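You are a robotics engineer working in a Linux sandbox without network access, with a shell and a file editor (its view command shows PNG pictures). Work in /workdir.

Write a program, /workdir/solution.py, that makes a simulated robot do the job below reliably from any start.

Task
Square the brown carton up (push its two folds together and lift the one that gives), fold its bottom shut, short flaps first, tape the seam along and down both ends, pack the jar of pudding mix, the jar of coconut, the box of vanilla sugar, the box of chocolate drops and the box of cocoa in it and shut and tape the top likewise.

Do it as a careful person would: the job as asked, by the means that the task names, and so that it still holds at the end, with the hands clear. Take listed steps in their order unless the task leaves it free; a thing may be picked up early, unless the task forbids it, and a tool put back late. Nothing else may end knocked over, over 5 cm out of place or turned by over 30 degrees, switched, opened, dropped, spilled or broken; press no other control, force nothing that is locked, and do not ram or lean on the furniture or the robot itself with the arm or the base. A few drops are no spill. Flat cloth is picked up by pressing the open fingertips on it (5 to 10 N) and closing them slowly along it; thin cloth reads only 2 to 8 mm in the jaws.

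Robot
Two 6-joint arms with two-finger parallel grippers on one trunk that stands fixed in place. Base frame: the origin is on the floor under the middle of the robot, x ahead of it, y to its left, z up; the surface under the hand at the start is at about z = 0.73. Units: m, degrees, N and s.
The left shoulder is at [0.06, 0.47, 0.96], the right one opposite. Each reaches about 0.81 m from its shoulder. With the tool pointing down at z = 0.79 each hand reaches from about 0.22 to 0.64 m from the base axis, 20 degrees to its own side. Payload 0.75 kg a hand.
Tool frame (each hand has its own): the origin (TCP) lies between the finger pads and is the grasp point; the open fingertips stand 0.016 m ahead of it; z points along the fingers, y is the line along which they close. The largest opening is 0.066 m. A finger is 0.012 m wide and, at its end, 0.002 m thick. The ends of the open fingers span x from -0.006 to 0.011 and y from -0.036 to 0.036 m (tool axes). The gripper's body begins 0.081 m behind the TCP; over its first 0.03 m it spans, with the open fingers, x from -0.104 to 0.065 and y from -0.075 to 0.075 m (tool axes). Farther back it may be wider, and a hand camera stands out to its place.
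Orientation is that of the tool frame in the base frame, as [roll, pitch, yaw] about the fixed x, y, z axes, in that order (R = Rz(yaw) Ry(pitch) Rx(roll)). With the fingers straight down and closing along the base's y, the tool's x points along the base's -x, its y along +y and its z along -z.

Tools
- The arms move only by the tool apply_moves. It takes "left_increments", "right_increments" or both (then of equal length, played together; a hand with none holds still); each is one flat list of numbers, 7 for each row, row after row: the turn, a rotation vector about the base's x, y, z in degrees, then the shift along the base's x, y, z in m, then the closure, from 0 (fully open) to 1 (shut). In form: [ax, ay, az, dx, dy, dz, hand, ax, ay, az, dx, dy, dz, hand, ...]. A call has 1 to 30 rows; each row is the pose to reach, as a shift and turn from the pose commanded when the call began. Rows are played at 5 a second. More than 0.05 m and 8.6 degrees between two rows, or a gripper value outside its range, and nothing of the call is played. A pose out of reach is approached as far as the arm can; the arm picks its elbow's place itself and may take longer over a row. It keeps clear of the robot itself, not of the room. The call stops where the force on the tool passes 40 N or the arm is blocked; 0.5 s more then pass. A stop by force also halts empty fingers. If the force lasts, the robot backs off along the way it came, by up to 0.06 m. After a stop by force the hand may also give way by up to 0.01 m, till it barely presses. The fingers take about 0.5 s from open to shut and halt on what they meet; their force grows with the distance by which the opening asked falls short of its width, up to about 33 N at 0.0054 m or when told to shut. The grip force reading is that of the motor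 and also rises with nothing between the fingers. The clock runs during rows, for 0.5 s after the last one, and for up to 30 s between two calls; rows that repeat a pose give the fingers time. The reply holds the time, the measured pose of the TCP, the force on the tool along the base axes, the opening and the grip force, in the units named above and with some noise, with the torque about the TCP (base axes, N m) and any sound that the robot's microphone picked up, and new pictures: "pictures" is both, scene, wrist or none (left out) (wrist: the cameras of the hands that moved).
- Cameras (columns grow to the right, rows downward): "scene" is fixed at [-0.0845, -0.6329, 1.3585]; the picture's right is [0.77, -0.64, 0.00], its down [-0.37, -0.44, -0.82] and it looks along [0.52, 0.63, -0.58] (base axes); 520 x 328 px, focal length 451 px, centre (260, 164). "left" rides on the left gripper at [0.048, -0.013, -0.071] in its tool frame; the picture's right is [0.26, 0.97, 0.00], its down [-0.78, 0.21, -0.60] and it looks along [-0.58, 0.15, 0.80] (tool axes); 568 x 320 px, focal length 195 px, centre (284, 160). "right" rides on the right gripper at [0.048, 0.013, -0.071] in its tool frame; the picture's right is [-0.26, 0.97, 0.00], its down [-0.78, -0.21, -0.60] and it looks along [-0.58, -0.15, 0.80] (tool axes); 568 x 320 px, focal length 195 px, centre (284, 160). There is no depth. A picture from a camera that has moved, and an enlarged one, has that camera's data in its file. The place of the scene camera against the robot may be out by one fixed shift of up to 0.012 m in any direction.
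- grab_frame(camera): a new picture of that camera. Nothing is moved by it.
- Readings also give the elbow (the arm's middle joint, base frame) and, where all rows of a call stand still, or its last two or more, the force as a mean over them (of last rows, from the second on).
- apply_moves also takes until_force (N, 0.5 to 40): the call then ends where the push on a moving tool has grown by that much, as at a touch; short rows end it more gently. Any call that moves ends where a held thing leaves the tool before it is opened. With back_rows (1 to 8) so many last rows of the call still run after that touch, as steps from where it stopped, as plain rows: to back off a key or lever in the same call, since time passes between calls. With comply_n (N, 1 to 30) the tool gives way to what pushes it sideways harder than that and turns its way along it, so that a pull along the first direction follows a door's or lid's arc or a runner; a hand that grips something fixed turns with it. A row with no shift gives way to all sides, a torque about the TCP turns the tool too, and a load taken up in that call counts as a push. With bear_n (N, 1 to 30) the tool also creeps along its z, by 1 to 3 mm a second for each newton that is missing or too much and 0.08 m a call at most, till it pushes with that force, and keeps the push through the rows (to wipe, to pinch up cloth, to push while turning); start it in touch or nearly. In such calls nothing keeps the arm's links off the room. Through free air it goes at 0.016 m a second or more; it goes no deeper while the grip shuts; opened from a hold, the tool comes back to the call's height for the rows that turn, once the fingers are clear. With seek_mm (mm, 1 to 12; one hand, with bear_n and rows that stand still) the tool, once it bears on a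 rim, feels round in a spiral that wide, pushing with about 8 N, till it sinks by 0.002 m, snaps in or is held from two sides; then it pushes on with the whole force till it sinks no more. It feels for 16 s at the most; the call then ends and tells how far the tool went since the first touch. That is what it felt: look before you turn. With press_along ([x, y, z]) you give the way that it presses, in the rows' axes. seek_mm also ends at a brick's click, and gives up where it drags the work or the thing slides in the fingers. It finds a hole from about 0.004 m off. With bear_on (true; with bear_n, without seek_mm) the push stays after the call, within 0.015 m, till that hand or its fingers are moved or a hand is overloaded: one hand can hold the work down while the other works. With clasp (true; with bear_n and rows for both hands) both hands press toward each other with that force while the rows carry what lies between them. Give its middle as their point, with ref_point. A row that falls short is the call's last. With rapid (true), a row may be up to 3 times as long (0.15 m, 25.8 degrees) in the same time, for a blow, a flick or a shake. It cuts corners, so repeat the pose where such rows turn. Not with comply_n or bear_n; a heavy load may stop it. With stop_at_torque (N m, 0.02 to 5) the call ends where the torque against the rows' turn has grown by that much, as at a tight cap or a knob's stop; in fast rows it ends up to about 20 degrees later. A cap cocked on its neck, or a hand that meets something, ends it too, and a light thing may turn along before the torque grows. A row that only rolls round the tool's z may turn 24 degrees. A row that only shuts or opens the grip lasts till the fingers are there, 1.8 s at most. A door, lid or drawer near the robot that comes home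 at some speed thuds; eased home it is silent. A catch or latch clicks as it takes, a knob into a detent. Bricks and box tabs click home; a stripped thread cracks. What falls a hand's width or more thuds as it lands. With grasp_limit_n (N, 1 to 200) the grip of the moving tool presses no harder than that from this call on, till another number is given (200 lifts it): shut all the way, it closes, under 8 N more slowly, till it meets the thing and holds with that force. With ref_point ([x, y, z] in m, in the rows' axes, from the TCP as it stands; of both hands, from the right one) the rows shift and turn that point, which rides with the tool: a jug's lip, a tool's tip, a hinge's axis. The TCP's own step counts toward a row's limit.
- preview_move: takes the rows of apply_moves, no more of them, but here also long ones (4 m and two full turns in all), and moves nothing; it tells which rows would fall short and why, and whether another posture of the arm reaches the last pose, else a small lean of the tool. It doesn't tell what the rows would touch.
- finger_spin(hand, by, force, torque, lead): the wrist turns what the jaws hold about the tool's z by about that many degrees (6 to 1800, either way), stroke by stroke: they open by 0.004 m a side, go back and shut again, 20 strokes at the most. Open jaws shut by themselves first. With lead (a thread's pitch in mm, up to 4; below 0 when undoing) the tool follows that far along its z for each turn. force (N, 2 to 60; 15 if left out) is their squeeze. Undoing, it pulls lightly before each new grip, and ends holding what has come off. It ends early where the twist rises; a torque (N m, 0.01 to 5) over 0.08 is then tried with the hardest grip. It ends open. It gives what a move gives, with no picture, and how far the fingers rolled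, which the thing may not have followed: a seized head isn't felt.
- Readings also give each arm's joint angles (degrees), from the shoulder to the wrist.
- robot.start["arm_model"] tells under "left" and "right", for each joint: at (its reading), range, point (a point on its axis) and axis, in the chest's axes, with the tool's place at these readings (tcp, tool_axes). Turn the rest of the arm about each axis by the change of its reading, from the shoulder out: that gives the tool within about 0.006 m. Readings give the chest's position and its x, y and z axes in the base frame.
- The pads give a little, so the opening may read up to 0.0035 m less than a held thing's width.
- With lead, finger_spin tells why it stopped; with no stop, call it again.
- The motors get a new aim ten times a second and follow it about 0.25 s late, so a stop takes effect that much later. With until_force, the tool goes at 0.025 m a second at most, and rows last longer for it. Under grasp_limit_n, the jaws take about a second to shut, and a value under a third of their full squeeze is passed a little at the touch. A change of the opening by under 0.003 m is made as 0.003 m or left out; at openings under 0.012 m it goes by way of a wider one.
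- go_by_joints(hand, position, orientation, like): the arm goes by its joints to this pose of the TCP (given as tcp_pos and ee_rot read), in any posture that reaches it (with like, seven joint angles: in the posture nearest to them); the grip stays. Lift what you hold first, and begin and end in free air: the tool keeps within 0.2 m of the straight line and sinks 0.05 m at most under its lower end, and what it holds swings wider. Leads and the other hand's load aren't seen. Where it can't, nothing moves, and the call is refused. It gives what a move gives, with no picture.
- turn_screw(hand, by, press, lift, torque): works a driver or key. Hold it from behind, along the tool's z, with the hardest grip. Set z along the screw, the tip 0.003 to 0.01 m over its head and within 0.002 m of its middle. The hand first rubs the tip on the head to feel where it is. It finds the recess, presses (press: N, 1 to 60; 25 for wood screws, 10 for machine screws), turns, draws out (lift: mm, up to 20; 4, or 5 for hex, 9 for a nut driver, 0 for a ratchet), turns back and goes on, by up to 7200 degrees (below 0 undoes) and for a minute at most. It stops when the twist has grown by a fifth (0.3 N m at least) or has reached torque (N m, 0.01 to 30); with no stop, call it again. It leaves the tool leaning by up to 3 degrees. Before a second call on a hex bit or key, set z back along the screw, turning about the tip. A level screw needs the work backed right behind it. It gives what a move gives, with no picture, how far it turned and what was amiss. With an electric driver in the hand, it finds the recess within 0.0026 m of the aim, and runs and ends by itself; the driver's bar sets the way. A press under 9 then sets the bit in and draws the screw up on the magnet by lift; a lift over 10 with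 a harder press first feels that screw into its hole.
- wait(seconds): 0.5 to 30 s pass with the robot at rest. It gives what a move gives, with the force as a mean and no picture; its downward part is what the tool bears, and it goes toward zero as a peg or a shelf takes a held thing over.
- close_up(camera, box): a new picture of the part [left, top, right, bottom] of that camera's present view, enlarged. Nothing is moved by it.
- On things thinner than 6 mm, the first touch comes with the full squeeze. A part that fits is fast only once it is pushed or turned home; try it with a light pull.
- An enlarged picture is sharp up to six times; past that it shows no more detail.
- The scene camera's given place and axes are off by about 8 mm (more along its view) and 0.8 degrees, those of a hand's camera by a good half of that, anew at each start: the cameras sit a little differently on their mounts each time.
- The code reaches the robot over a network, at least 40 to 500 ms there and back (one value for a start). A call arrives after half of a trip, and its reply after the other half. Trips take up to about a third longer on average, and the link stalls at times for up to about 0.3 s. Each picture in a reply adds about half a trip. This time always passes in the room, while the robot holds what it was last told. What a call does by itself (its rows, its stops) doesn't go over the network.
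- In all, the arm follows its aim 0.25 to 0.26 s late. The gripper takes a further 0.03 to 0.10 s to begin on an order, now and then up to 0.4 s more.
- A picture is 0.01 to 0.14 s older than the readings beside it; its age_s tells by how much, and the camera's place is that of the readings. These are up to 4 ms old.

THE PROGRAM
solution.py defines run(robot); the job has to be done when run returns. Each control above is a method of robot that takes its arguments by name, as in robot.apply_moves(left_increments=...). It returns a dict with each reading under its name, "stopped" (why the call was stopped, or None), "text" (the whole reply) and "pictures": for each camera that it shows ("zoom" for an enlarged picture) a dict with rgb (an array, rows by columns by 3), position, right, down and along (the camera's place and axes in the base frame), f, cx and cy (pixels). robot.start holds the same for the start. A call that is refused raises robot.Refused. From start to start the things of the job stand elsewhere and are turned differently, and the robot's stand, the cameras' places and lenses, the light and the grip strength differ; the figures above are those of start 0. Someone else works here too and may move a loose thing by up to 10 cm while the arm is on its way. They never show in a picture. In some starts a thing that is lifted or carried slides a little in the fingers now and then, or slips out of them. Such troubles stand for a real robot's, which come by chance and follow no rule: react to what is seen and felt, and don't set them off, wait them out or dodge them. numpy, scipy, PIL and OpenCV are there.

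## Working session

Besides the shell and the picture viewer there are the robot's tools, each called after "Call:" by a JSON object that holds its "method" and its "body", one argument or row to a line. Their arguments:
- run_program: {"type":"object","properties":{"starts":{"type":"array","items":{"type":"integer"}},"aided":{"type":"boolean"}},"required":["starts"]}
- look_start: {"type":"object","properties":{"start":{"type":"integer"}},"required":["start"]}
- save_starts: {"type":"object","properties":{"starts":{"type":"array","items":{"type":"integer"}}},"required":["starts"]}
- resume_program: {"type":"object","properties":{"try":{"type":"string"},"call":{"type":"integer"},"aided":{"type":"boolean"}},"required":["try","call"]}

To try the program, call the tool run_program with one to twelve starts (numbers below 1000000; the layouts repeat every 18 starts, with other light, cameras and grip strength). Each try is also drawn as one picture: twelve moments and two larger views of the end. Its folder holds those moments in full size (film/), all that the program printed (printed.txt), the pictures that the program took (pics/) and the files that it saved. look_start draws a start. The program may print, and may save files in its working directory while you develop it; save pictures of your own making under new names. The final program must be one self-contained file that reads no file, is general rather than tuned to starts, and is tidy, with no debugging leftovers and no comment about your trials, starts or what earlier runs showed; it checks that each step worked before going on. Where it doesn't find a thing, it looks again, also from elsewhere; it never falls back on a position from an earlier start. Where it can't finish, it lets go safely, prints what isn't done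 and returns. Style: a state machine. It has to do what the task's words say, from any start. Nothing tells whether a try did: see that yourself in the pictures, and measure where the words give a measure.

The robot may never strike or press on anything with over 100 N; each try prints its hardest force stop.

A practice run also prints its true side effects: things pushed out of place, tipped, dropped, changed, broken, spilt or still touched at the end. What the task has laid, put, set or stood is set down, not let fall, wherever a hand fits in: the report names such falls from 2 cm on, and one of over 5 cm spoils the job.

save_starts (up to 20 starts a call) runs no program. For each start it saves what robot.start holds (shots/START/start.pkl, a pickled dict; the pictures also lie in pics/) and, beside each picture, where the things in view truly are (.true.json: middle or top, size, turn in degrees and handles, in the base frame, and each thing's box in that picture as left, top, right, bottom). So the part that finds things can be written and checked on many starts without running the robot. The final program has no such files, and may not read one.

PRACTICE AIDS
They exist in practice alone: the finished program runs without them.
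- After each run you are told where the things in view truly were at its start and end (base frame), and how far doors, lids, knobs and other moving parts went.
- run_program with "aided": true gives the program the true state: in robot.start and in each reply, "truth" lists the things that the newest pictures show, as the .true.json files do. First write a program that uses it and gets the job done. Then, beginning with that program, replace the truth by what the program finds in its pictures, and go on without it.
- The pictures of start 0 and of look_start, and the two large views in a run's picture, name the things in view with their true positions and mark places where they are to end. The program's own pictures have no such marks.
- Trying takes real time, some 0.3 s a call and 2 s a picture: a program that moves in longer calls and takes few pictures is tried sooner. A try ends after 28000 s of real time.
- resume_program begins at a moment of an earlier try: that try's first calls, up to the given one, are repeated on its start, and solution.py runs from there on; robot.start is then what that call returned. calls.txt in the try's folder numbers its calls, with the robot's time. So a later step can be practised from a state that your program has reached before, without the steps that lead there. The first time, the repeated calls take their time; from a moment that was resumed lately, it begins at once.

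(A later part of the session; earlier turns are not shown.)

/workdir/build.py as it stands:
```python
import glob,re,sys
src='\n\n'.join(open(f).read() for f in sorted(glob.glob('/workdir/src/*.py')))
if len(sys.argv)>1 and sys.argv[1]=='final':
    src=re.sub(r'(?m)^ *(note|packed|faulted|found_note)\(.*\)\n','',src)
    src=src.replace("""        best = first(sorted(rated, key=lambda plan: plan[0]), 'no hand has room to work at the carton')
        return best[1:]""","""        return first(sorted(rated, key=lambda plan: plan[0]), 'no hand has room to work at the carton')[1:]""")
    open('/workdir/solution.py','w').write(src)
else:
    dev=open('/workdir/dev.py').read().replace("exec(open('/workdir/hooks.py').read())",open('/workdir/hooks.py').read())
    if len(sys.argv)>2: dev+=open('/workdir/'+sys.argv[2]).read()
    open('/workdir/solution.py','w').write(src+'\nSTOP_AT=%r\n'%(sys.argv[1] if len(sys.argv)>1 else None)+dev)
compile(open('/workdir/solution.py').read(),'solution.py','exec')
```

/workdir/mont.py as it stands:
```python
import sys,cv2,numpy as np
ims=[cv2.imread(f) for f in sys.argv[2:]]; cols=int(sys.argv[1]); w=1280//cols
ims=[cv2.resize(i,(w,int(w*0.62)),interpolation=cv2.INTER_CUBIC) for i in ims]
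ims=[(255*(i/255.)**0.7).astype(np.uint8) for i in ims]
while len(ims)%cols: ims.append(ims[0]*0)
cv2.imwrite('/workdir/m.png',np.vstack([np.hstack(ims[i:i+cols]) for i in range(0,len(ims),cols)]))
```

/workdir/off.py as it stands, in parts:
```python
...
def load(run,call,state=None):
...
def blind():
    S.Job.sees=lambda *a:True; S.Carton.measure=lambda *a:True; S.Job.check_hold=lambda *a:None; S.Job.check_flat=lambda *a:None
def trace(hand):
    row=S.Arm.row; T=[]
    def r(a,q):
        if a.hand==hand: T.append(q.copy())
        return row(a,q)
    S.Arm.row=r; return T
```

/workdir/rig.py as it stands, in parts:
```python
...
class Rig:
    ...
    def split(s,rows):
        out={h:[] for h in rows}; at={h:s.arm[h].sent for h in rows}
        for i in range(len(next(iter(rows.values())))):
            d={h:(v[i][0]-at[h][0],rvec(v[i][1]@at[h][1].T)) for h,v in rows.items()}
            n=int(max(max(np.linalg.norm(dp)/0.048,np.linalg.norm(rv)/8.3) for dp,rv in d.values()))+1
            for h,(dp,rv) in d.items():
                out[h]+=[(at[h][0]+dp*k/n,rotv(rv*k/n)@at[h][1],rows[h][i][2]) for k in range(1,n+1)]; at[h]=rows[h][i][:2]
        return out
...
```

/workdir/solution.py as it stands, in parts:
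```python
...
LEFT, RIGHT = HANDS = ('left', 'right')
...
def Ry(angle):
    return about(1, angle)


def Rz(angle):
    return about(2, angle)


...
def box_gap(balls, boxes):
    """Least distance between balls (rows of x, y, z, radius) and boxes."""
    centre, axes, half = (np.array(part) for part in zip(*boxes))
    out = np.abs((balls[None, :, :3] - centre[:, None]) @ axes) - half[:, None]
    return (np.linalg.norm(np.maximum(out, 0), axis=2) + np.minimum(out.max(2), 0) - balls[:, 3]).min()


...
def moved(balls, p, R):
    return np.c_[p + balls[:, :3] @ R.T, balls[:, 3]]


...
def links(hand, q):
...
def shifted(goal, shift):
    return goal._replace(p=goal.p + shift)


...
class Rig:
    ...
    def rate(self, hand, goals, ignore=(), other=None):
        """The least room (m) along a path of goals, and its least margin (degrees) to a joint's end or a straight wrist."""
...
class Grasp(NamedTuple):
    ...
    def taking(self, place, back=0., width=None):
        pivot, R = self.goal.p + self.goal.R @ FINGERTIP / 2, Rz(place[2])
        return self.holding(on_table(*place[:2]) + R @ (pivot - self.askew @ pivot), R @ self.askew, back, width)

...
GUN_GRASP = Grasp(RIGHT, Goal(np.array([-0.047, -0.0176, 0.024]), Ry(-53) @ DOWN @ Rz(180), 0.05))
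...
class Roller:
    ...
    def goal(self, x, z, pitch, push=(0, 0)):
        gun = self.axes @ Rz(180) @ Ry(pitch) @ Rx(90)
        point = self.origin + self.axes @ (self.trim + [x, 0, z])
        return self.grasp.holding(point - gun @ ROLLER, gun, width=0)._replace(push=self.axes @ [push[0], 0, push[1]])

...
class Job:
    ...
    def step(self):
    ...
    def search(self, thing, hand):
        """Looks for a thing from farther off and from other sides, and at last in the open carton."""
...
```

```bash
cd /workdir && sed -n 1,330p src/c_vis.py
```

```text
# ---------------------------------------------------------------- seeing

LENS = {LEFT: np.array([0.048, -0.013, -0.071]), RIGHT: np.array([0.048, 0.013, -0.071])}
LENS_AXES = {LEFT: np.array([[.2567, .9665, 0], [-.7748, .206, -.5977], [-.5778, .153, .8017]]),
             RIGHT: np.array([[-.2567, .9665, 0], [-.7748, -.206, -.5977], [-.5778, -.153, .8017]])}
WRIST_FOCAL, WRIST_PICTURE = 195., (568, 320)
# How far joint zeros, a camera's place and its turn may be out.
HAND_SPREAD = np.array([1, 0.5, 0.5, 2.5, 2, 2] + [0.004] * 3 + [0.45] * 3)
SCENE_SPREAD = np.array([0.012] * 3 + [0.8] * 3)
# The outlines of the fingers, shut and open, in the left hand's picture.
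FINGER_OUTLINES = [([(290, 113), (190, 140), (110, 115), (20, 230), (20, 330), (290, 330)],
                    [(234, 95), (130, 92), (0, 85), (-50, 230), (-50, 330), (145, 330)]),
                   ([(284, 113), (385, 175), (440, 175), (540, 230), (540, 330), (284, 330)],
                    [(335, 128), (480, 185), (540, 200), (620, 230), (620, 330), (350, 330)])]
STAND_EDGE = np.array([[0.135, y, 0.8, 0.03] for y in np.arange(-0.7, 0.7, 0.04)])
# The range of hue, and the least strength, of each colour.
COLOURS = {'brown': (30, 70, 0.26), 'yellow': (66, 105, 0.26), 'red': (-35, 27, 0.2), 'green': (105, 200, 0.12),
           'warm': (-30, 75, 0.26), 'pudding': (25, 50, 0.22), 'tape': (45, 85, 0.75)}
CELL = 0.004
GOOD_FIT = 0.55


def soft(value, low, high, width):
    return np.clip(np.minimum(value - low, high - value) / width + 0.5, 0, 1)


def sample(image, at):
    return map_coordinates(image, [at[..., 1], at[..., 0]], order=1, mode='nearest')


def finger_mask(hand, opening):
    mask = np.zeros(WRIST_PICTURE[::-1], np.uint8)
    for shut, wide in FINGER_OUTLINES:
        outline = np.array(shut) + np.subtract(wide, shut) * opening / OPEN
        if hand == RIGHT:
            outline[:, 0] = WRIST_PICTURE[0] - outline[:, 0]
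        cv2.fillPoly(mask, [outline.astype(np.int32)], 1)
    return cv2.dilate(mask, np.ones((7, 7), np.uint8))


def lens_pose(hand, q, errors):
    """Place and axes of a hand's camera, from the read joint angles and the hand's errors."""
    arm = links(hand, q + errors[:6])
    return arm.p + arm.R @ (LENS[hand] + errors[6:9]), LENS_AXES[hand] @ (arm.R @ turn(errors[9:])).T


def project(points, pose, focal=WRIST_FOCAL, centre=np.divide(WRIST_PICTURE, 2)):
    local = (points - pose[0]) @ pose[1].T
    return local[..., :2] / np.maximum(local[..., 2:], 1e-3) * focal + centre - 0.5, local[..., 2]


def gaze(hand, target, azimuth, dip, distance, roll=0):
    """The goal from which a hand's camera sees the target just over its open fingertips."""
    ray = tool(azimuth, dip, roll)
    R = ray @ Ry(22)
    return Goal(target - ray[:, 2] * distance - R @ LENS[hand], R, OPEN)


class View:
    """A picture, with the robot's own parts masked out."""
    weight, spacing, inset = 1, 6, 0.5

    def __init__(self, camera, picture, rig, errors):
        self.camera, self.rgb = camera, picture['rgb']
        self.focal, self.centre = picture['f'], np.array([picture['cx'], picture['cy']])
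        self.given = np.array(picture['position']), np.array([picture[k] for k in ('right', 'down', 'along')])
        self.blind = np.zeros(self.rgb.shape[:2], np.uint8)
        self.scores = {}
        balls = [STAND_EDGE] + [rig.arm[hand].balls(rig.joints(hand), laden=False) for hand in HANDS if hand != camera]
        if camera in HANDS:
            self.q, self.opening = rig.arm[camera].read_joints(rig.reading), rig.opening(camera)
            self.blind = finger_mask(camera, self.opening)
            balls.append(moved(rig.arm[camera].load, *rig.pose(camera)))
        self.pose = self.corrected(errors)
        balls = np.vstack(balls)
        for at, depth, radius in zip(*self.project(balls[:, :3]), balls[:, 3]):
            if depth > 0.03 and np.abs(at).max() < 2000:
                cv2.circle(self.blind, at.astype(int).tolist(), int(1.3 * radius * self.focal / depth) + 3, 1, -1)

    def corrected(self, errors):
        p, axes = self.given
        if self.camera not in HANDS:
            return p + errors[:3], turn(errors[3:]) @ axes
        read, true = lens_pose(self.camera, self.q, np.zeros(12)), lens_pose(self.camera, self.q, errors)
        return true[0] + p - read[0], axes @ np.linalg.solve(read[1], true[1])

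    def project(self, points, pose=None):
        return project(points, pose or self.pose, self.focal, self.centre)

    @cached_property
    def colours(self):
        """Hue, strength of colour and brightness of each pixel, freed of the light's cast."""
        light = cv2.GaussianBlur(self.rgb.astype(np.float32), (0, 0), 0.7) + 4
        ratios, bright = -np.diff(np.log(light), axis=2), light.max(2)
        grey = (np.abs(ratios).max(2) < 0.2) & (bright > 70) & (bright < 245) & (self.blind == 0)
        if grey.sum() > 500:
            ratios -= np.median(ratios[grey], axis=0)
        hue = wrap(np.degrees(np.arctan2(ratios[..., 1], ratios[..., 0])) - 80) + 80
        return hue, np.hypot(ratios[..., 0], ratios[..., 1]), bright

    def score(self, colour):
        """How much each pixel is of that colour, from 0 to 1."""
        if colour not in self.scores:
            hue, strength, bright = self.colours
            if colour == 'bare':
                rough = cv2.morphologyEx(np.log(bright), cv2.MORPH_GRADIENT, np.ones((3, 3), np.uint8))
                plain = np.maximum(soft(strength, -1, 0.25, 0.1), soft(hue, 35, 72, 6) * soft(strength, 0, 0.9, 0.1))
                self.scores[colour] = plain * soft(rough, -1, 0.3, 0.1) * (bright > 45)
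            else:
                low, high, least = COLOURS[colour]
                if colour == 'brown':  # card looks paler and yellower in bright light
                    glare = np.clip((bright - 120) / 90, 0, 1)
                    high, least = high + 10 * glare, least * (1 - 0.55 * glare)
                score = soft(hue, low, high, 10) * soft(strength, least, 9, least / 2)
                gaps = np.ones((5, 5) if colour in ('yellow', 'red', 'green') else (1, 1), np.uint8)
                self.scores[colour] = cv2.morphologyEx(score, cv2.MORPH_CLOSE, gaps)
        return self.scores[colour]

    def shows(self, colour, points):
        """The score of a colour at points; not a number where they are out of sight."""
        pixels, depth = self.project(points)
        inside = ((pixels > 1) & (pixels < np.subtract(self.blind.shape[::-1], 2))).all(-1) & (depth > 0.03)
        return np.where(inside & (sample(self.blind, pixels) == 0), sample(self.score(colour), pixels), np.nan)


class FingerView(View):
    """A hand's open fingertips, dark against the mean of many pictures, seen in its tool frame."""
    weight, spacing, inset = 3, 3, 0

    def __init__(self, views):
        self.camera, self.focal, self.centre = views[0].camera, views[0].focal, views[0].centre
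        grey = np.mean([view.rgb.mean(2) for view in views], axis=0)
        dark, light = np.percentile(grey[100:200, 150:420], 20), np.median(grey[90:170, 250:320])
        self.dark = np.clip((light - grey) / (light - dark) * 1.6 - 0.4, 0, 1)
        self.blind = np.ones_like(views[0].blind)
        self.blind[70:200, 150:420] = 0
        inner = np.mean([view.opening for view in views]) / 2 + 0.0005
        sections = (0.016, 0.005, 0.0003), (-0.024, 0.0129, 0.0185)
        self.parts = [np.array([[0.0031 + x, side * (inner + y), z] for z, half, thick in sections
                                for x in (-half, half) for y in (0, thick)]) for side in (-1, 1)]

    def corrected(self, errors):
        return LENS[self.camera] + errors[6:9], LENS_AXES[self.camera] @ turn(errors[9:]).T

    def score(self, colour):
        return self.dark


class Edges(NamedTuple):
    """Points of a model's outline, each between two of its corners, and where a picture shows them."""
    first: np.ndarray
    second: np.ndarray
    share: np.ndarray
    outward: np.ndarray
    found: np.ndarray
    sought: int

    def misses(self, view, pose, corners):
        points = corners[self.first] * (1 - self.share) + corners[self.second] * self.share
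        return ((view.project(points, pose)[0] - self.found) * self.outward).sum(1)


def find_edges(view, pose, parts, colour, reach):
    """Seeks the outline of convex parts in a picture, up to `reach` pixels to either side."""
    size, corners = np.array(view.blind.shape[::-1]), np.vstack(parts)
    pixels, depth = view.project(corners, pose)
    covered, rows, begin = np.zeros_like(view.blind), [np.zeros((0, 5))], 0
    for part in parts:
        own = np.arange(begin, begin + len(part))
        begin += len(part)
        if depth[own].min() < 0.02:
            continue
        hull = own[cv2.convexHull(pixels[own].astype(np.float32), returnPoints=False).ravel()]
        cv2.fillConvexPoly(covered, np.round(pixels[hull] * 16).astype(np.int32), 1, shift=4)
        for a, b in zip(hull, np.roll(hull, -1)):
            side = pixels[b] - pixels[a]
            count = int(min(norm(side), 600) / view.spacing + 0.8)
            if count:
                outward = unit([side[1], -side[0]])
                outward *= np.sign(outward @ (pixels[a] - pixels[own].mean(0)))
                rows.append(np.c_[np.tile([a, b, *outward], (count, 1)), (np.arange(count) + 0.5) / count])
    rows = np.vstack(rows)
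    a, b, outward, share = rows[:, 0].astype(int), rows[:, 1].astype(int), rows[:, 2:4], rows[:, 4:]
    at = view.project(corners[a] * (1 - share) + corners[b] * share, pose)[0]
    keep = (((at > 2) & (at < size - 3)).all(1) & (sample(view.blind, at) == 0)
            & (sample(covered, at + outward * 2) == 0) & (sample(covered, at + outward * 5) == 0))
    a, b, outward, share, at = a[keep], b[keep], outward[keep], share[keep], at[keep]
    offsets = np.arange(-reach - 4, reach + 4.1)
    lines = at[:, None] + outward[:, None] * offsets[:, None]
    sums = np.cumsum(sample(view.score(colour), lines), axis=1)
    drop = (sums[:, 3:-5] - sums[:, :-8] - sums[:, 7:-1] + sums[:, 4:-4]) / 3
    hidden = (sample(view.blind, lines) > 0) | ((lines < 1) | (lines > size - 2)).any(2)
    drop[hidden[:, 4:-4] | hidden[:, 1:-7] | hidden[:, 7:-1]] = 0
    best = np.argmax(drop * (1 - 0.3 * (offsets[4:-4] / reach) ** 2), axis=1)
    keep, offset = drop[np.arange(len(best)), best] > 0.4, offsets[4:-4][best]
    lines = at[:, None] + outward[:, None] * (offset[:, None] + np.arange(-2.5, 2.6))[..., None]
    slope = np.maximum(-np.diff(sample(view.score(colour), lines), axis=1), 0) + 1e-6
    found = at + outward * (offset + slope @ np.arange(-2, 2.1) / slope.sum(1) + view.inset)[:, None]
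    return Edges(a[keep], b[keep], share[keep], outward[keep], found[keep], len(at))


class Fit(NamedTuple):
    x: np.ndarray
    quality: float     # the share of the visible outline that the pictures bear out
    doubt: np.ndarray  # the standard error of each number


def fit(views, model, x, spread, colour, reaches):
    """Fits the numbers x, known to within `spread`; model(x) gives parts and camera pose for each view."""
    x, spread = np.array(x, float), np.array(spread, float)
    guess, quality, normal = x.copy(), 0., np.eye(len(x))
    for reach in reaches:
        edges = [find_edges(view, pose, parts, colour, reach) for view, (parts, pose) in zip(views, model(x))]

        def misses(x):
            return np.concatenate([edge.misses(view, pose, np.vstack(parts))
                                   for view, edge, (parts, pose) in zip(views, edges, model(x))])

        miss = misses(x)
        if len(miss) < 8:
            return Fit(x, 0., spread)
        slopes = np.array([(misses(x + nudge) - miss) * 100 for nudge in np.diag(spread) / 100]).T
        trust = np.concatenate([np.full(len(edge.first), view.weight) for view, edge in zip(views, edges)])
        change, scale = np.zeros(len(x)), max(0.8, reach / 6)
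        for _ in range(6):
            weights = trust / (scale ** 2 + (miss + slopes @ change) ** 2) / 9
            normal = slopes.T @ (slopes * weights[:, None]) + np.eye(len(x))
            change = np.linalg.solve(normal, -slopes.T @ (weights * miss) - (x - guess) / spread)
        x = x + change * spread
        quality = (np.abs(miss + slopes @ change) < 1.8).sum() / sum(edge.sought for edge in edges)
    return Fit(x, quality, np.sqrt(np.diag(np.linalg.inv(normal))) * spread)


def placed(parts, x, y, yaw):
    return [on_table(x, y) + part @ Rz(yaw).T for part in parts]


def fit_shape(views, shape, x, spread, colour, reaches):
    """Fits x, y, yaw and whatever else shape() takes."""
    def model(x):
        parts = placed(shape(*x[3:]), *x[:3])
        return [(parts, view.pose) for view in views]
    return fit(views, model, x, spread, colour, reaches)


class Chart:
    """How much of a colour the views show, on average, in each cell of a level plane."""

    def __init__(self, views, colour, height, area):
        self.corner = np.array([area[0], area[2]])
        self.xy = np.stack(np.meshgrid(np.arange(*area[:2], CELL), np.arange(*area[2:], CELL)), axis=2)
        points = np.dstack([self.xy, np.full(self.xy.shape[:2], TABLE + height)])
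        total, self.seen = 0, 0
        for view in views:
            pixels, depth = view.project(points)
            pixels = np.clip(pixels, -9, 2000).astype(np.float32)
            weight = cv2.remap(1 - view.blind, pixels, None, cv2.INTER_NEAREST) * (depth > 0.03) / (np.abs(depth) + 0.2)
            total = total + weight * cv2.remap(view.score(colour).astype(np.float32), pixels, None, cv2.INTER_LINEAR)
            self.seen = self.seen + weight
        self.share = (total / np.maximum(self.seen, 1e-6)).astype(np.float32)

    def matches(self, parts, yaws, count=1):
        """The places (x, y, yaw, contrast) where the parts' footprint stands out best from its rim."""
        half = int(np.linalg.norm(np.vstack(parts)[:, :2], axis=1).max() / CELL) + 5
        contrast = []
        for yaw in yaws:
            inside = np.zeros((len(parts), 2 * half + 1, 2 * half + 1), np.uint8)
            for mask, part in zip(inside, placed(parts, 0, 0, yaw)):
                outline = cv2.convexHull(np.round((part[:, :2] / CELL + half) * 16).astype(np.int32))
                cv2.fillConvexPoly(mask, outline, 1, shift=4)
            rim = cv2.dilate(inside.max(0), np.ones((7, 7), np.uint8)) - inside.max(0)
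            kernel = np.mean([mask / mask.sum() for mask in inside], axis=0) - 0.6 * rim / rim.sum()
            contrast.append(cv2.filter2D(self.share, -1, kernel, borderType=cv2.BORDER_CONSTANT))
        best, which, places = np.max(contrast, axis=0), np.argmax(contrast, axis=0), []
        for _ in range(count):
            cell = np.unravel_index(best.argmax(), best.shape)
            places.append(np.array([*self.xy[cell], yaws[which[cell]], best[cell]]))
            best[np.linalg.norm(self.xy - self.xy[cell], axis=2) < 0.04] = -1
        return places

    def around(self, x, y, radius):
        return self.share[np.linalg.norm(self.xy - [x, y], axis=2) < radius]


class Sight:
    """The cameras, and the errors of their mounts and of the arms' joint zeros."""

    def __init__(self, rig):
        self.rig = rig
        self.errors = {LEFT: np.zeros(12), RIGHT: np.zeros(12), 'scene': np.zeros(6)}

    def look(self, *cameras):
        return [View(camera, self.rig.call('grab_frame', camera=camera)['pictures'][camera], self.rig,
                     self.errors[camera]) for camera in cameras]

    def telling_goals(self, hand, outline, count):
        """Goals whose pictures of an outline on the table together tell most about a hand's errors."""
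        dice, mask, middle, options = np.random.default_rng(1), finger_mask(hand, OPEN), outline.mean(0), []
        spread = np.r_[HAND_SPREAD, 0.01, 0.01, 1]

        def picture(q, x):
            points = middle + (outline - middle) @ Rz(x[14]).T + [x[12], x[13], 0]
            return project(points, lens_pose(hand, q, x[:12]))[0]

        for _ in range(3000):
            goal = gaze(hand, middle + np.r_[dice.uniform(-0.07, 0.07, 2), 0],
                        heading(middle - SHOULDER[hand]) + dice.uniform(-60, 60), dice.uniform(25, 80),
                        dice.uniform(0.2, 0.42), dice.uniform(-110, 110))
            q = joints_for(hand, goal.p, goal.R)
            if not easy(q) or self.rig.room(hand, q) < 0.03:
                continue
            pixels = picture(q, np.zeros(15))
            seen = ((pixels > 4) & (pixels < np.subtract(WRIST_PICTURE, 4))).all(1) & (sample(mask, pixels) == 0)
            if seen.mean() > 0.55:
                slopes = np.array([(picture(q, nudge) - pixels)[seen].ravel() * 50 for nudge in np.diag(spread) / 100])
                options.append((slopes @ slopes.T, q, goal))
            if len(options) == 120:
                break
        known, chosen = np.eye(15), []
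        for _ in range(min(count, len(options))):
            chosen.append(options.pop(np.argmax([np.linalg.slogdet(known + gain)[1] for gain, _, _ in options])))
            known += chosen[-1][0]
        start = self.rig.arm[hand].q
        tour = min(itertools.permutations(chosen), key=lambda tour: np.abs(
            np.diff([start] + [q for _, q, _ in tour], axis=0)).max(1, initial=0).sum())
        return [goal for _, _, goal in tour]

    def calibrate(self, views, parts, place):
        """Finds the errors together with the place (x, y, yaw) of a known brown shape."""
        fingers = [FingerView([view for view in views if view.camera == hand]) for hand in HANDS]
```

```bash
cd /workdir && sed -n 330,621p src/c_vis.py
```

```text
        fingers = [FingerView([view for view in views if view.camera == hand]) for hand in HANDS]

        def errors(x):
            return {LEFT: x[3:15], RIGHT: x[15:27], 'scene': x[27:]}

        def model(x):
            shape = placed(parts, *x[:3])
            return [(getattr(view, 'parts', shape), view.corrected(errors(x)[view.camera])) for view in views + fingers]

        found = fit(views + fingers, model, np.r_[place[:3], np.zeros(30)],
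                    np.r_[0.04, 0.04, 6, HAND_SPREAD, HAND_SPREAD, SCENE_SPREAD], 'brown', [30, 20, 14, 9, 6, 4, 3])
        if found.quality < 0.6:
            raise Trouble('the pictures of the carton do not agree')
        self.errors = errors(found.x)
        for hand in HANDS:
            self.rig.arm[hand].rezero(self.errors[hand][:6])
        for view in views:
            view.pose = view.corrected(self.errors[view.camera])
        return found.x[:3]


# ---------------------------------------------------------------- the things

CARD, FLAP, LENGTH, WIDTH = 0.0035, 0.075, 0.22, 0.15
LEAFLET_LEAN = 32


def lying_carton(opened=2.):
    """The carton on its front wall, opened by an angle: x runs along its folds, y to the left."""
    rising, facing = Z * sin(opened) - Y * cos(opened), Y * sin(opened) + Z * cos(opened)
    corner = Z * CARD - Y * LENGTH / 2 - X * 0.1255
    walls = [(corner, Y * LENGTH, -Z, 0), (corner + rising * WIDTH, Y * LENGTH, Z, 0),
             (corner + Y * LENGTH, rising * WIDTH, facing, CARD), (corner, rising * WIDTH, -facing, CARD)]
    return [slab(origin + X * inset, X * (0.251 - 2 * inset), across, outward * CARD)
            for origin, across, outward, inset in walls]


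class Fall(NamedTuple):
    """How a thing lies after a fall: the turn and shift from how it should stand, and the height of the floor."""
    upright: 'Thing'
    spin: np.ndarray
    shift: np.ndarray
    floor: float


@dataclass(eq=False)
class Thing:
    """Something on the table, found by the colour of the parts that mark it."""
    name: str
    colour: str
    size: tuple
    marks: list
    level: float
    yaws: range
    waist: float = None       # its width where it is held
    balls: np.ndarray = None  # its shape, to keep clear when it is carried
    place: np.ndarray = None
    fall: Fall = None

    def __post_init__(self):
        length, width, height = self.size
        if self.balls is None:
            self.waist = width
            self.balls = np.array([[x * (length / 2 - 0.018), y * (width / 2 - 0.018), z, 0.02]
                                   for x in (-1, 1) for y in (-1, 1) for z in (0.02, height - 0.02)])

    @property
    def turns(self):
        """Whether its yaw matters."""
        return len(self.yaws) > 1

    @property
    def toppled(self):
        return bool(self.fall and self.fall.spin[2, 2] < 0.5)

    @property
    def in_carton(self):
        return bool(self.fall and self.fall.floor)

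    def box(self):
        return standing_box(*self.place, self.size[0] / 2, self.size[1] / 2, self.size[2])

    def become(self, other, place=None):
        vars(self).update(vars(other), place=place)

    def landings(self, floor):
        """The ways in which it may lie on a floor of that height, upright first; a long box may stay on its side."""
        upright = replace(self.fall.upright if self.fall else self)
        (length, width, height), ways = upright.size, [(upright, np.eye(3)), (upright, Ry(90))]
        if upright.turns:
            ways.append((upright, Ry(90) @ Rz(90)) if length < 0.06 else
                        (packet(self.name, self.colour, length, height, width), np.eye(3)))
        return [thing.lying(spin, floor) for thing, spin in ways]

    def lying(self, spin, floor):
        size = np.abs(spin @ self.size)
        shift = Z * (floor + size[2] / 2) - spin[:, 2] * self.size[2] / 2
        way = replace(self, size=(size + Z * floor).tolist(), marks=[mark @ spin.T + shift for mark in self.marks], waist=size[1],
                      level=floor + self.level, balls=moved(self.balls, shift, spin), fall=Fall(self, spin, shift, floor))
        if way.toppled:
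            way.level = floor + size[2] * (0.8 if self.turns else 0.5)
            way.yaws = range(0, 360 if not self.turns else 90 if abs(size[0] - size[1]) < 0.008 else 180, 10)
        return way if floor or way.toppled else self

    def fit(self, views, place):
        """The best fit near a place; if it is poor, other yaws are tried."""
        best = None
        for more in (0, 90, 30, -30, 60, -60) if self.yaws[-1] > 90 else (0, 10, -10) if self.turns else (0,):
            found = fit_shape(views, lambda: self.marks, np.add(place, [0, 0, more]), [0.01, 0.01, 12], self.colour,
                              [14, 9, 6, 4, 3])
            best = found if best is None or found.quality > best.quality else best
            if best.quality > 0.85:
                break
        if self.toppled and not self.fall.upright.turns:
            best = best._replace(x=self.behind_lid(views, best.x))
        return best

    def behind_lid(self, views, place):
        """Of the two ways in which a jar can lie by its lid, the one that hides more of the floor."""
        lid, axis = self.marks[0][:, 0].mean(), self.level
        ridge = np.array([[x, 0.026 * sin(a), axis + 0.026 * cos(a)] for x in np.arange(-0.02, 0.022, 0.003) for a in (-40, 0, 40)])

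        def bareness(place):
            points = placed([ridge], *place)[0]
            scores = np.concatenate([view.shows('brown' if self.in_carton else 'bare', points) for view in views])
            return np.nansum(scores) / max(1, np.isfinite(scores).sum())

        return min(place, place + Rz(place[2]) @ [2 * lid, 0, 180], key=bareness)

    def candidates(self, views, area, count=1):
        """Fitted places, the likeliest first."""
        fits, level = [], [mark for mark in self.marks if mark[:, 2].min() < self.level]
        for *place, contrast in Chart(views, self.colour, self.level, area).matches(level, self.yaws, count):
            if contrast > 0.15 or not fits:
                found = self.fit(views, place)
                fits.append(found._replace(quality=found.quality * min(1, contrast / 0.4)))
        return sorted(fits, key=lambda found: -found.quality)


def jar(name):
    return Thing(name, 'yellow', (0.054, 0.054, 0.066), [drum(0, 0, 0.0259, 0.057, 0.066)], 0.062, range(1))


def brownness(jar, views):
    """How much of a jar's side the views show in the brown of pudding mix."""
    total, count, foot = 0., 1., on_table(*jar.place[:2])
    for view in views:
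        toward = view.pose[0] - foot
        side = np.array([foot + Rz(heading(toward) + angle) @ [0.024, 0, z]
                         for angle in range(-60, 61, 10) for z in np.arange(0.006, 0.046, 0.003)])
        scores, weight = view.shows('pudding', side), max(0, norm(unit(toward)[:2]) - 0.4) / (toward @ toward)
        total, count = total + weight * np.nansum(scores), count + weight * np.isfinite(scores).sum()
    return total / count


def packet(name, colour, length, width, height):
    shape = block([-length / 2, -width / 2, 0], [length / 2, width / 2, height])
    return Thing(name, colour, (length, width, height), [shape], height * 0.8, range(0, 180, 10))


def goods():
    """In the order of packing."""
    return [jar('jar of pudding mix'), jar('jar of coconut'), packet('box of vanilla sugar', 'yellow', 0.07, 0.04, 0.036),
            packet('box of chocolate drops', 'red', 0.08, 0.045, 0.038), packet('box of cocoa', 'green', 0.052, 0.045, 0.062)]


def tape_gun():
    """Lying on its side; x runs from the handle to the head."""
    handle = block([-0.1535, -0.0286, 0.015], [-0.025, -0.0066, 0.043])
    balls = ([[x, -0.0176, 0.029, 0.016] for x in np.linspace(-0.14, -0.03, 6)]
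             + [[0.033 + 0.03 * cos(a), 0.01 + 0.03 * sin(a), 0.029, 0.028] for a in range(0, 360, 45)]
             + [[x, y, z, 0.014] for x, y in ((0.141, -0.05), (0.125, -0.03), (0.1, -0.025)) for z in (0.015, 0.043)])
    return Thing('tape gun', 'warm', (0.31, 0.13, 0.055), [handle, drum(0.033, 0.01, 0.053, 0.005, 0.053)],
                 0.04, range(-180, 180, 6), 0.022, np.array(balls))


def leaflet():
    """Leaning back from its foot, and marked by its three darkest pictures."""
    pictures = ([(0.194, 0.235), (0.111, 0.201), (0.111, 0.145), (0.194, 0.183)],
                [(-0.004, 0.085), (-0.039, 0.106), (-0.094, 0.085), (-0.091, 0.053), (-0.059, 0.033), (-0.006, 0.057)],
                [(-0.105, 0.097), (-0.195, 0.097), (-0.195, 0.035), (-0.105, 0.035)])
    marks = [np.array([[0, y, z] for y, z in outline]) @ Ry(LEAFLET_LEAN).T for outline in pictures]
    return Thing('leaflet', 'brown', (0.19, 0.42, 0.265), marks, 0.057, range(-40, 41, 5))


def around(place, radius):
    return place[0] - radius, place[0] + radius, place[1] - radius, place[1] + radius


def standing_carton(wall_top, shear=0., short_a=0., short_b=0., long_a=0., long_b=0.):
    """The carton on one end, x along its seam; flaps 'a' are at +x and +y, 'b' opposite."""
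    along, across = X * (LENGTH / 2 + CARD), (Y + X * np.radians(shear)) * (WIDTH / 2 + CARD)
    parts = [slab(-along - across, 2 * along, 2 * across, Z * wall_top)]
    for out, half, hinge, height, angle in ((X, across, along, -CARD, short_a), (-X, across, -along, -CARD, short_b),
                                            (Y, along, across, 0, long_a), (-Y, along, -across, 0, long_b)):
        half = half - unit(half) * (CARD + 0.002)
        parts.append(slab(hinge - out * CARD - half + Z * (wall_top + height), 2 * half,
                          (Z * cos(angle) - out * sin(angle)) * FLAP, (out * cos(angle) + Z * sin(angle)) * CARD))
    return parts


class Carton:
    """What is known of the carton: how it rests, and the numbers of its shape and place."""
    HINGE = {'bottom up': 0.176, 'upright': 0.103}
    SPREAD = {'lying': [10], 'bottom up': [3, 6, 6, 8, 8], 'on its side': [3, 1, 1, 1, 1], 'upright': [3, 6, 6, 8, 8]}

    def __init__(self, rest, numbers):
        self.rest, self.numbers = rest, np.array(numbers, float)

    @property
    def origin(self):
        return on_table(*self.numbers[:2])

    @property
    def yaw(self):
        return self.numbers[2]

    @property
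    def axes(self):
        return Rz(self.yaw)

    @property
    def hinge(self):
        """The height of the upper long flaps' creases."""
        return self.HINGE[self.rest]

    def at(self, x, y, z):
        return self.origin + self.axes @ [x, y, z]

    def angle(self, out):
        """How far the upper flap on the side `out` is folded."""
        return self.numbers[4 + np.argmax(np.array([X, -X, Y, -Y]) @ out)]

    def flap_axes(self, out, angle):
        """For the upper flap on the side `out`, folded by an angle: the way to its edge, and its outer normal."""
        out = self.axes @ out
        return Z * cos(angle) - out * sin(angle), out * cos(angle) + Z * sin(angle)

    def on_flap(self, out, angle, reach, over=0.):
        """The point of that flap `reach` from the middle of its crease, and `over` its middle plane."""
        crease = self.at(out[0] * (LENGTH + CARD) / 2, out[1] * (WIDTH + CARD) / 2, self.hinge - abs(out[0]) * CARD)
        return crease + np.dot([reach, over], self.flap_axes(out, angle))

    def shape(self, *numbers):
        if self.rest == 'on its side':
            return [(part - Z * 0.0525) @ Ry(90) + Z * 0.1135 for part in standing_carton(self.HINGE['upright'], *numbers)]
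        return lying_carton(*numbers) if self.rest == 'lying' else standing_carton(self.hinge, *numbers)

    def corners(self):
        return np.vstack(self.shape(*self.numbers[3:]))

    def box(self):
        low, high = self.corners().min(0), self.corners().max(0)
        return Box(self.at(*(low + high) / 2), self.axes, (high - low) / 2)

    def sides(self):
        """The walls and upper flaps of the standing carton, each as an obstacle."""
        return [Box(self.on_flap(out, angle, half, 0.002), np.column_stack([self.axes @ Rz(90) @ out, *self.flap_axes(out, angle)]),
                    np.array([np.abs(out) @ [WIDTH, LENGTH, 0] / 2, half, 0]))
                for out in (X, -X, Y, -Y) for angle, half in ((self.angle(out), FLAP / 2), (180, self.hinge / 2))]

    def holds(self, place):
        """Whether a thing at that place would be in the carton, or in its wall."""
        x, y, _ = (on_table(*place[:2]) - self.origin) @ self.axes
        return self.rest == 'upright' and abs(x) < LENGTH / 2 + 0.015 and abs(y) < WIDTH / 2 + 0.015

    def measure(self, views, enough=GOOD_FIT):
        """Fits the numbers to pictures, searching more widely if need be, and tells how well they fit; 0 if too badly.

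        A quality of `enough` will do where the fit only bears out the known place.
        """
        spread = np.r_[0.015, 0.015, 5, self.SPREAD[self.rest]]
        found = fit_shape(views, self.shape, self.numbers, spread, 'brown', [20, 12, 7, 4, 3])
        if found.quality < 0.68:
            level = min(self.box().half[2], 0.08)
            places = Chart(views, 'brown', level, around(self.numbers, 0.36)).matches(
                [self.corners()], self.yaw + np.arange(-60, 61, 6), 3)
            for *place, _ in places:
                again = fit_shape(views, self.shape, np.r_[place, self.numbers[3:]], spread * 2, 'brown',
                                  [30, 20, 12, 7, 4, 3])
                found = again if again.quality > found.quality + 0.04 else found
        stays = norm((found.x - self.numbers)[:2]) < 0.015
        if max(found.doubt[:2]) > 0.003 or found.quality < (enough if stays else GOOD_FIT):
            return 0.
        self.numbers = found.x
        return found.quality

    def taped_share(self, views):
        """The share of the seam on which the views show tape to both sides."""
        seam = np.array([[self.at(x, y, self.hinge + CARD) for y in (-0.008, 0.008)] for x in np.linspace(-0.095, 0.095, 20)])
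        scores = np.fmax.reduce([view.shows('tape', seam) for view in views]).min(1)
        return (scores > 0.5).sum() / max(1, np.isfinite(scores).sum())
```

```bash
cd /workdir && cat exp_drop.py | head -50; tail -32 runs/090_start109/calls.txt | tr '\n' ';'; ls runs/090_start109/pics | tail -8; grep -n "^==" runs/082_start19/log.txt | sed -n 18,34p; cat fake.py
```

```text
DROPS = {'jar of pudding mix': (0, 0, 0), 'jar of coconut': (0.05, -0.06, 0), 'box of vanilla sugar': (-0.02, -0.01, 0), 'box of chocolate drops': (0, 0, 0), 'box of cocoa': (0.015, 0.02, 0)}
_check = Job.check_hold
def check_hold(job, hand):
    rig, thing = job.rig, job.holding[hand][0]
    if job.state == 'pack' and thing.name in DROPS and job.carton.holds(rig.arm[hand].p):
        rig.go(rig.by(hand, job.carton.axes @ DROPS.pop(thing.name))); rig.grip(hand, OPEN); rig.grip(hand, 0); print('DROPPED', thing.name)
    _check(job, hand)
Job.check_hold = check_hold
543 1102.5 s apply_moves;544 1109.4 s apply_moves;545 1116.9 s apply_moves;546 1118.7 s apply_moves;547 1120.5 s apply_moves;548 1122.2 s apply_moves;549 1123.2 s go_by_joints;550 1124.2 s go_by_joints;551 1124.4 s grab_frame;552 1129.3 s apply_moves;553 1129.5 s grab_frame;554 1131.4 s apply_moves;555 1132.4 s go_by_joints;556 1133.3 s go_by_joints;557 1137.9 s apply_moves;558 1139.0 s apply_moves;559 1139.2 s grab_frame;560 1141.3 s apply_moves;561 1142.3 s go_by_joints;562 1143.2 s go_by_joints;563 1145.0 s apply_moves;564 1146.0 s go_by_joints;565 1147.0 s go_by_joints;566 1148.7 s apply_moves;567 1149.7 s go_by_joints;568 1150.6 s go_by_joints;569 1151.7 s go_by_joints;570 1152.6 s go_by_joints;571 1153.6 s go_by_joints;572 1154.5 s go_by_joints;573 1158.5 s apply_moves;574 1164.3 s apply_moves;547_left.json
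547_left.png
593_scene.json
593_scene.png
595_right.json
595_right.png
601_right.json
601_right.png
54:== fold_shorts call 219 t 423 real 601 cpu 16
58:== fold_longs call 232 t 452 real 645 cpu 16
61:== fold_longs call 245 t 474 real 678 cpu 17
68:== fetch_gun call 265 t 530 real 771 cpu 17
72:== hold_shut call 278 t 550 real 802 cpu 18
76:== tape call 285 t 567 real 839 cpu 18
117:== stow_gun call 334 t 639 real 988 cpu 18
118:== judge_tape call 343 t 663 real 1028 cpu 19
121:== tip_over call 349 t 674 real 1045 cpu 19
127:== judge_rest call 359 t 695 real 1090 cpu 20
130:== stand call 364 t 705 real 1107 cpu 20
133:== judge_rest call 376 t 730 real 1152 cpu 21
135:== splay call 381 t 736 real 1161 cpu 21
140:== splay call 392 t 757 real 1195 cpu 21
142:== pack call 397 t 763 real 1204 cpu 22
148:== pack call 419 t 795 real 1264 cpu 22
154:== pack call 442 t 831 real 1327 cpu 23
"""kinematic stand-in for the robot, to catch plain errors offline"""
import pickle,numpy as np,solution as S
from scipy.spatial.transform import Rotation
class Fake:
    class Refused(Exception): pass
    def __init__(s,start=0):
        s.start=pickle.load(open(f'/workdir/shots/{start}/start.pkl','rb')); s.r=dict(s.start); s.cmd={h:(np.array(s.r[h+'_tcp_pos']),Rotation.from_euler('xyz',s.r[h+'_ee_rot'],degrees=True).as_matrix()) for h in S.HANDS}; s.q={h:np.delete(s.r[h+'_joint angles'],2) for h in S.HANDS}
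    def apply_moves(s,pictures=None,**a):
        for h in S.HANDS:
            if h+'_increments' not in a: continue
            rows=np.reshape(a[h+'_increments'],(-1,7)); p0,R0=s.cmd[h]
            for w in rows: p,R=p0+w[3:6],S.turn(w[:3])@R0; s.q[h]=S.follow(h,p,R,s.q[h])
            s.cmd[h]=p,R; s.r.update({h+'_tcp_pos':p,h+'_ee_rot':Rotation.from_matrix(R).as_euler('xyz',degrees=True),h+'_joint angles':np.insert(s.q[h],2,0),h+'_opening':(1-w[6])*0.066})
        s.r['clock']+=len(rows)/5+0.8; return dict(s.r)
    def go_by_joints(s,hand,position,orientation,like):
        s.q[hand]=np.delete(like,2); s.cmd[hand]=np.array(position),Rotation.from_euler('xyz',orientation,degrees=True).as_matrix()
        s.r.update({hand+'_tcp_pos':np.array(position),hand+'_ee_rot':orientation,hand+'_joint angles':np.array(like)}); return dict(s.r)
    def wait(s,seconds): s.r['clock']+=seconds; return dict(s.r)
    def grab_frame(s,camera):
        pic=dict(s.start['pictures'][camera])
        if camera!='scene': p,A=S.lens_pose(camera,s.q[camera],np.zeros(12)); pic.update(position=p,right=A[0],down=A[1],along=A[2])
        s.r['clock']+=0.4; return dict(s.r,pictures={camera:pic})
```

```bash
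cd /workdir && python build.py None && cat > t77.py <<'EOF'
from off import *
from solution import *
job=load('082_start19',334); blind()
T=trace(RIGHT); rig=job.rig
print(job.gun_home, rig.obstacles.keys(), rig.obstacles['wall'].centre, rig.obstacles['wall'].half)
load_=rig.arm[RIGHT].load.copy()
job.step()
for i,q in enumerate(T):
    if i%4==0:
        a=links(RIGHT,q); b=moved(load_,a.p,a.R)
        print(i,np.round(q),np.round(a.p,3),'gun y',b[:,1].min().round(3),'x',b[:,0].max().round(3),'z',b[:,2].min().round(3),'leaflet',round(box_gap(b,[rig.obstacles['leaflet']]),3), 'head dir', np.round(a.R@GUN_GRASP.goal.R.T@X,2))
EOF
python t77.py | head -40; python mont.py 2 runs/090_start109/pics/593_scene.png runs/090_start109/pics/595_right.png runs/090_start109/pics/601_right.png runs/090_start109/pics/000_scene.png
```

```text
[ 0.412 -0.639 -4.618] dict_keys(['leaflet', 'wall', 'carton', 'box of cocoa', 'jar of coconut', 'box of chocolate drops', 'jar of pudding mix', 'box of vanilla sugar']) [ 0.3  -1.11  1.23] [1.  0.3 0.5]
0 [ 91.   8.  77. -51.  79.  21.] [ 0.201 -0.019  1.154] gun y -0.086 x 0.292 z 0.991 leaflet 0.456 head dir [ 0.56 -0.33 -0.77]
4 [ 82.   1.  75. -35.  73.  21.] [ 0.231 -0.035  1.193] gun y -0.081 x 0.299 z 1.007 leaflet 0.48 head dir [ 0.34 -0.12 -0.93]
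8 [ 72.  -5.  72. -19.  66.  20.] [ 0.252 -0.057  1.254] gun y -0.084 x 0.308 z 1.068 leaflet 0.515 head dir [ 0.17  0.16 -0.97]
12 [ 63. -12.  70.  -3.  59.  19.] [ 0.263 -0.091  1.334] gun y -0.139 x 0.31 z 1.171 leaflet 0.554 head dir [ 0.07  0.48 -0.87]
16 [ 53. -18.  68.  13.  52.  18.] [ 0.259 -0.141  1.424] gun y -0.215 x 0.303 z 1.305 leaflet 0.609 head dir [ 0.05  0.75 -0.66]
20 [ 44. -20.  70.  25.  48.  19.] [ 0.284 -0.166  1.438] gun y -0.247 x 0.321 z 1.343 leaflet 0.601 head dir [ 0.02  0.84 -0.54]
24 [ 35. -17.  78.  34.  46.  20.] [ 0.354 -0.17   1.372] gun y -0.251 x 0.375 z 1.28 leaflet 0.515 head dir [-0.02  0.84 -0.54]
28 [ 25. -13.  85.  42.  45.  21.] [ 0.418 -0.196  1.304] gun y -0.279 x 0.423 z 1.212 leaflet 0.435 head dir [-0.04  0.87 -0.49]
32 [ 16. -10.  92.  50.  44.  22.] [ 0.471 -0.242  1.236] gun y -0.328 x 0.48 z 1.151 leaflet 0.362 head dir [-0.01  0.91 -0.41]
36 [  7.  -7. 100.  58.  43.  23.] [ 0.51  -0.301  1.169] gun y -0.39 x 0.543 z 1.093 leaflet 0.3 head dir [ 0.08  0.95 -0.31]
40 [ -3.  -3. 107.  66.  42.  24.] [ 0.531 -0.37   1.104] gun y -0.459 x 0.598 z 1.041 leaflet 0.231 head dir [ 0.23  0.95 -0.2 ]
44 [-12.   0. 114.  75.  41.  26.] [ 0.533 -0.443  1.041] gun y -0.526 x 0.639 z 0.993 leaflet 0.16 head dir [ 0.43  0.9  -0.1 ]
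48 [-21.   3. 122.  83.  39.  27.] [ 0.515 -0.513  0.98 ] gun y -0.584 x 0.658 z 0.948 leaflet 0.102 head dir [ 0.64  0.77 -0.04]
52 [-31.   7. 129.  91.  38.  28.] [ 0.479 -0.575  0.924] gun y -0.627 x 0.651 z 0.904 leaflet 0.063 head dir [ 0.82  0.57 -0.01]
56 [-40.  10. 137.  99.  37.  29.] [ 0.427 -0.624  0.871] gun y -0.651 x 0.615 z 0.859 leaflet 0.066 head dir [ 0.95  0.3  -0.03]
60 [-49.  13. 144. 107.  36.  30.] [ 0.364 -0.654  0.825] gun y -0.685 x 0.552 z 0.796 leaflet 0.141 head dir [ 0.99  0.01 -0.1 ]
64 [-49.  23. 143. 118.  39.  16.] [ 0.364 -0.654  0.785] gun y -0.685 x 0.552 z 0.756 leaflet 0.13 head dir [ 0.99  0.01 -0.1 ]
68 [-49.  28. 142. 123.  42.  11.] [ 0.364 -0.654  0.763] gun y -0.685 x 0.552 z 0.735 leaflet 0.126 head dir [ 0.99  0.01 -0.1 ]
72 [-49.  31. 142. 125.  43.   8.] [ 0.364 -0.654  0.752] gun y -0.685 x 0.552 z 0.724 leaflet 0.125 head dir [ 0.99  0.01 -0.1 ]
76 [-57.  20. 148. 112.  42.  15.] [ 0.326 -0.654  0.79 ] gun y -0.685 x 0.513 z 0.762 leaflet 0.154 head dir [ 0.99  0.01 -0.1 ]
```

View /workdir/m.png

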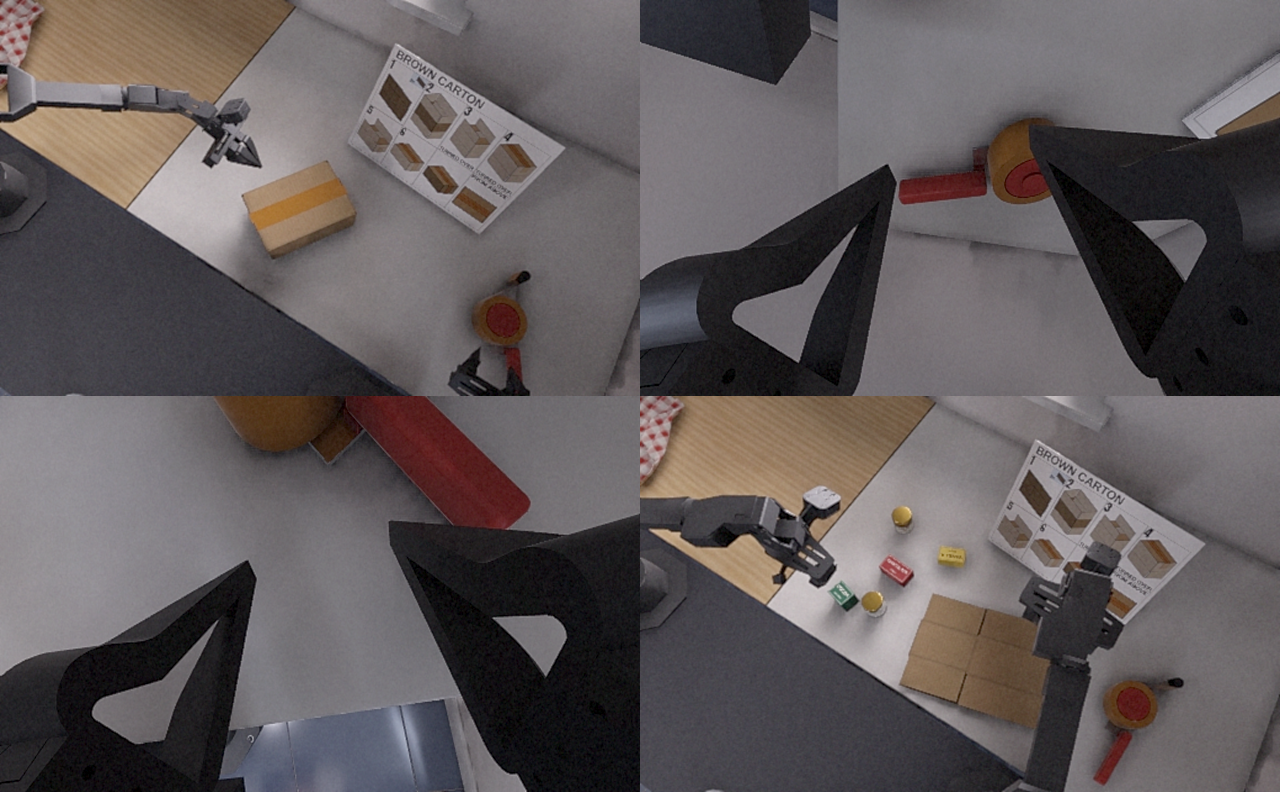

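```bash
cd /workdir && cat > t78.py <<'EOF'
import glob,re
for f in sorted(glob.glob('runs/08[29]_*/log.txt')+glob.glob('runs/091*/log.txt')):
    st='';out=[]
    for l in open(f):
        if l.startswith('=='): st=l.split()[1]+'@'+l.split()[5]
        m=re.search(r'sees #\d+ (.*) (True|False) q .* moved \[ *(-?\d+)\. +(-?\d+)\.',l)
        if m and (m[2]=='False' or abs(int(m[3]))+abs(int(m[4]))>20): out.append(f'{st} {m[1].split()[-1]} {m[2][0]} {m[3]},{m[4]}')
    if out: print(f[5:16],'; '.join(out))
EOF
python t78.py | cut -c1-200
cat > t79.py <<'EOF'
from off import *
from solution import *
job=load('082_start19',343); blind(); rig=job.rig
del rig.obstacles['tape gun']
def gg(place,slack,tilts):
    n=[]
    for skew, tilt in itertools.product(np.linspace(-slack, slack, 3), tilts):
        grasp = GUN_GRASP._replace(askew=Rz(skew) @ Ry(tilt))
        down = grasp.taking(place)
        path = [grasp.taking(place, back) for back in (0.07, 0.05, 0.025)] + [shifted(down, Z * z) for z in (0, 0.04, 0.08, 0.12)]
        room, spare = rig.rate(RIGHT, path, ignore=['tape gun', 'load'])
        if room > 0 and spare > 3: n.append(tilt)
    return min(n) if n else None
for x,y in ((0.40,-0.69),(0.35,-0.69),(0.46,-0.69),(0.35,-0.6),(0.45,-0.55),(0.35,-0.48),(0.42,-0.46),(0.5,-0.46),(0.42,-0.38)):
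    print(x,y,' '.join(f'{yaw}:{gg(np.array([x,y,yaw]),12,(6,16,26,35,44,53,62))}' for yaw in range(-90,91,15)))
EOF
python t79.py
```

```text
082_start24 recover@1002 sugar T 11,39
082_start29 clear@109 drops T 55,-3
082_start30 clear@211 sugar T 20,-39; clear@211 sugar T 26,-46
082_start35 pack@818 cocoa F 0,0; pack@818 cocoa T -91,4
089_start38 clear@147 mix T 48,-59
089_start44 pack@725 coconut T -85,-18; pack@725 coconut F 0,0
089_start46 clear@125 mix T -13,59
091_start11 clear@160 coconut F 0,0
0.4 -0.69 -90:6 -75:6 -60:6 -45:6 -30:26 -15:6 0:6 15:6 30:53 45:53 60:62 75:None 90:None
0.35 -0.69 -90:6 -75:6 -60:6 -45:16 -30:35 -15:6 0:6 15:6 30:53 45:53 60:62 75:None 90:None
0.46 -0.69 -90:6 -75:6 -60:6 -45:6 -30:6 -15:6 0:6 15:6 30:53 45:53 60:62 75:None 90:None
0.35 -0.6 -90:6 -75:6 -60:6 -45:16 -30:35 -15:44 0:16 15:16 30:6 45:6 60:16 75:35 90:35
0.45 -0.55 -90:6 -75:6 -60:6 -45:6 -30:6 -15:6 0:6 15:6 30:6 45:6 60:6 75:16 90:16
0.35 -0.48 -90:6 -75:6 -60:6 -45:16 -30:35 -15:44 0:44 15:35 30:26 45:6 60:6 75:6 90:6
0.42 -0.46 -90:26 -75:6 -60:6 -45:6 -30:6 -15:16 0:26 15:16 30:6 45:6 60:6 75:6 90:6
0.5 -0.46 -90:35 -75:26 -60:6 -45:6 -30:6 -15:6 0:6 15:6 30:6 45:6 60:6 75:6 90:6
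0.42 -0.38 -90:62 -75:44 -60:26 -45:6 -30:6 -15:16 0:26 15:16 30:6 45:6 60:6 75:6 90:6
```

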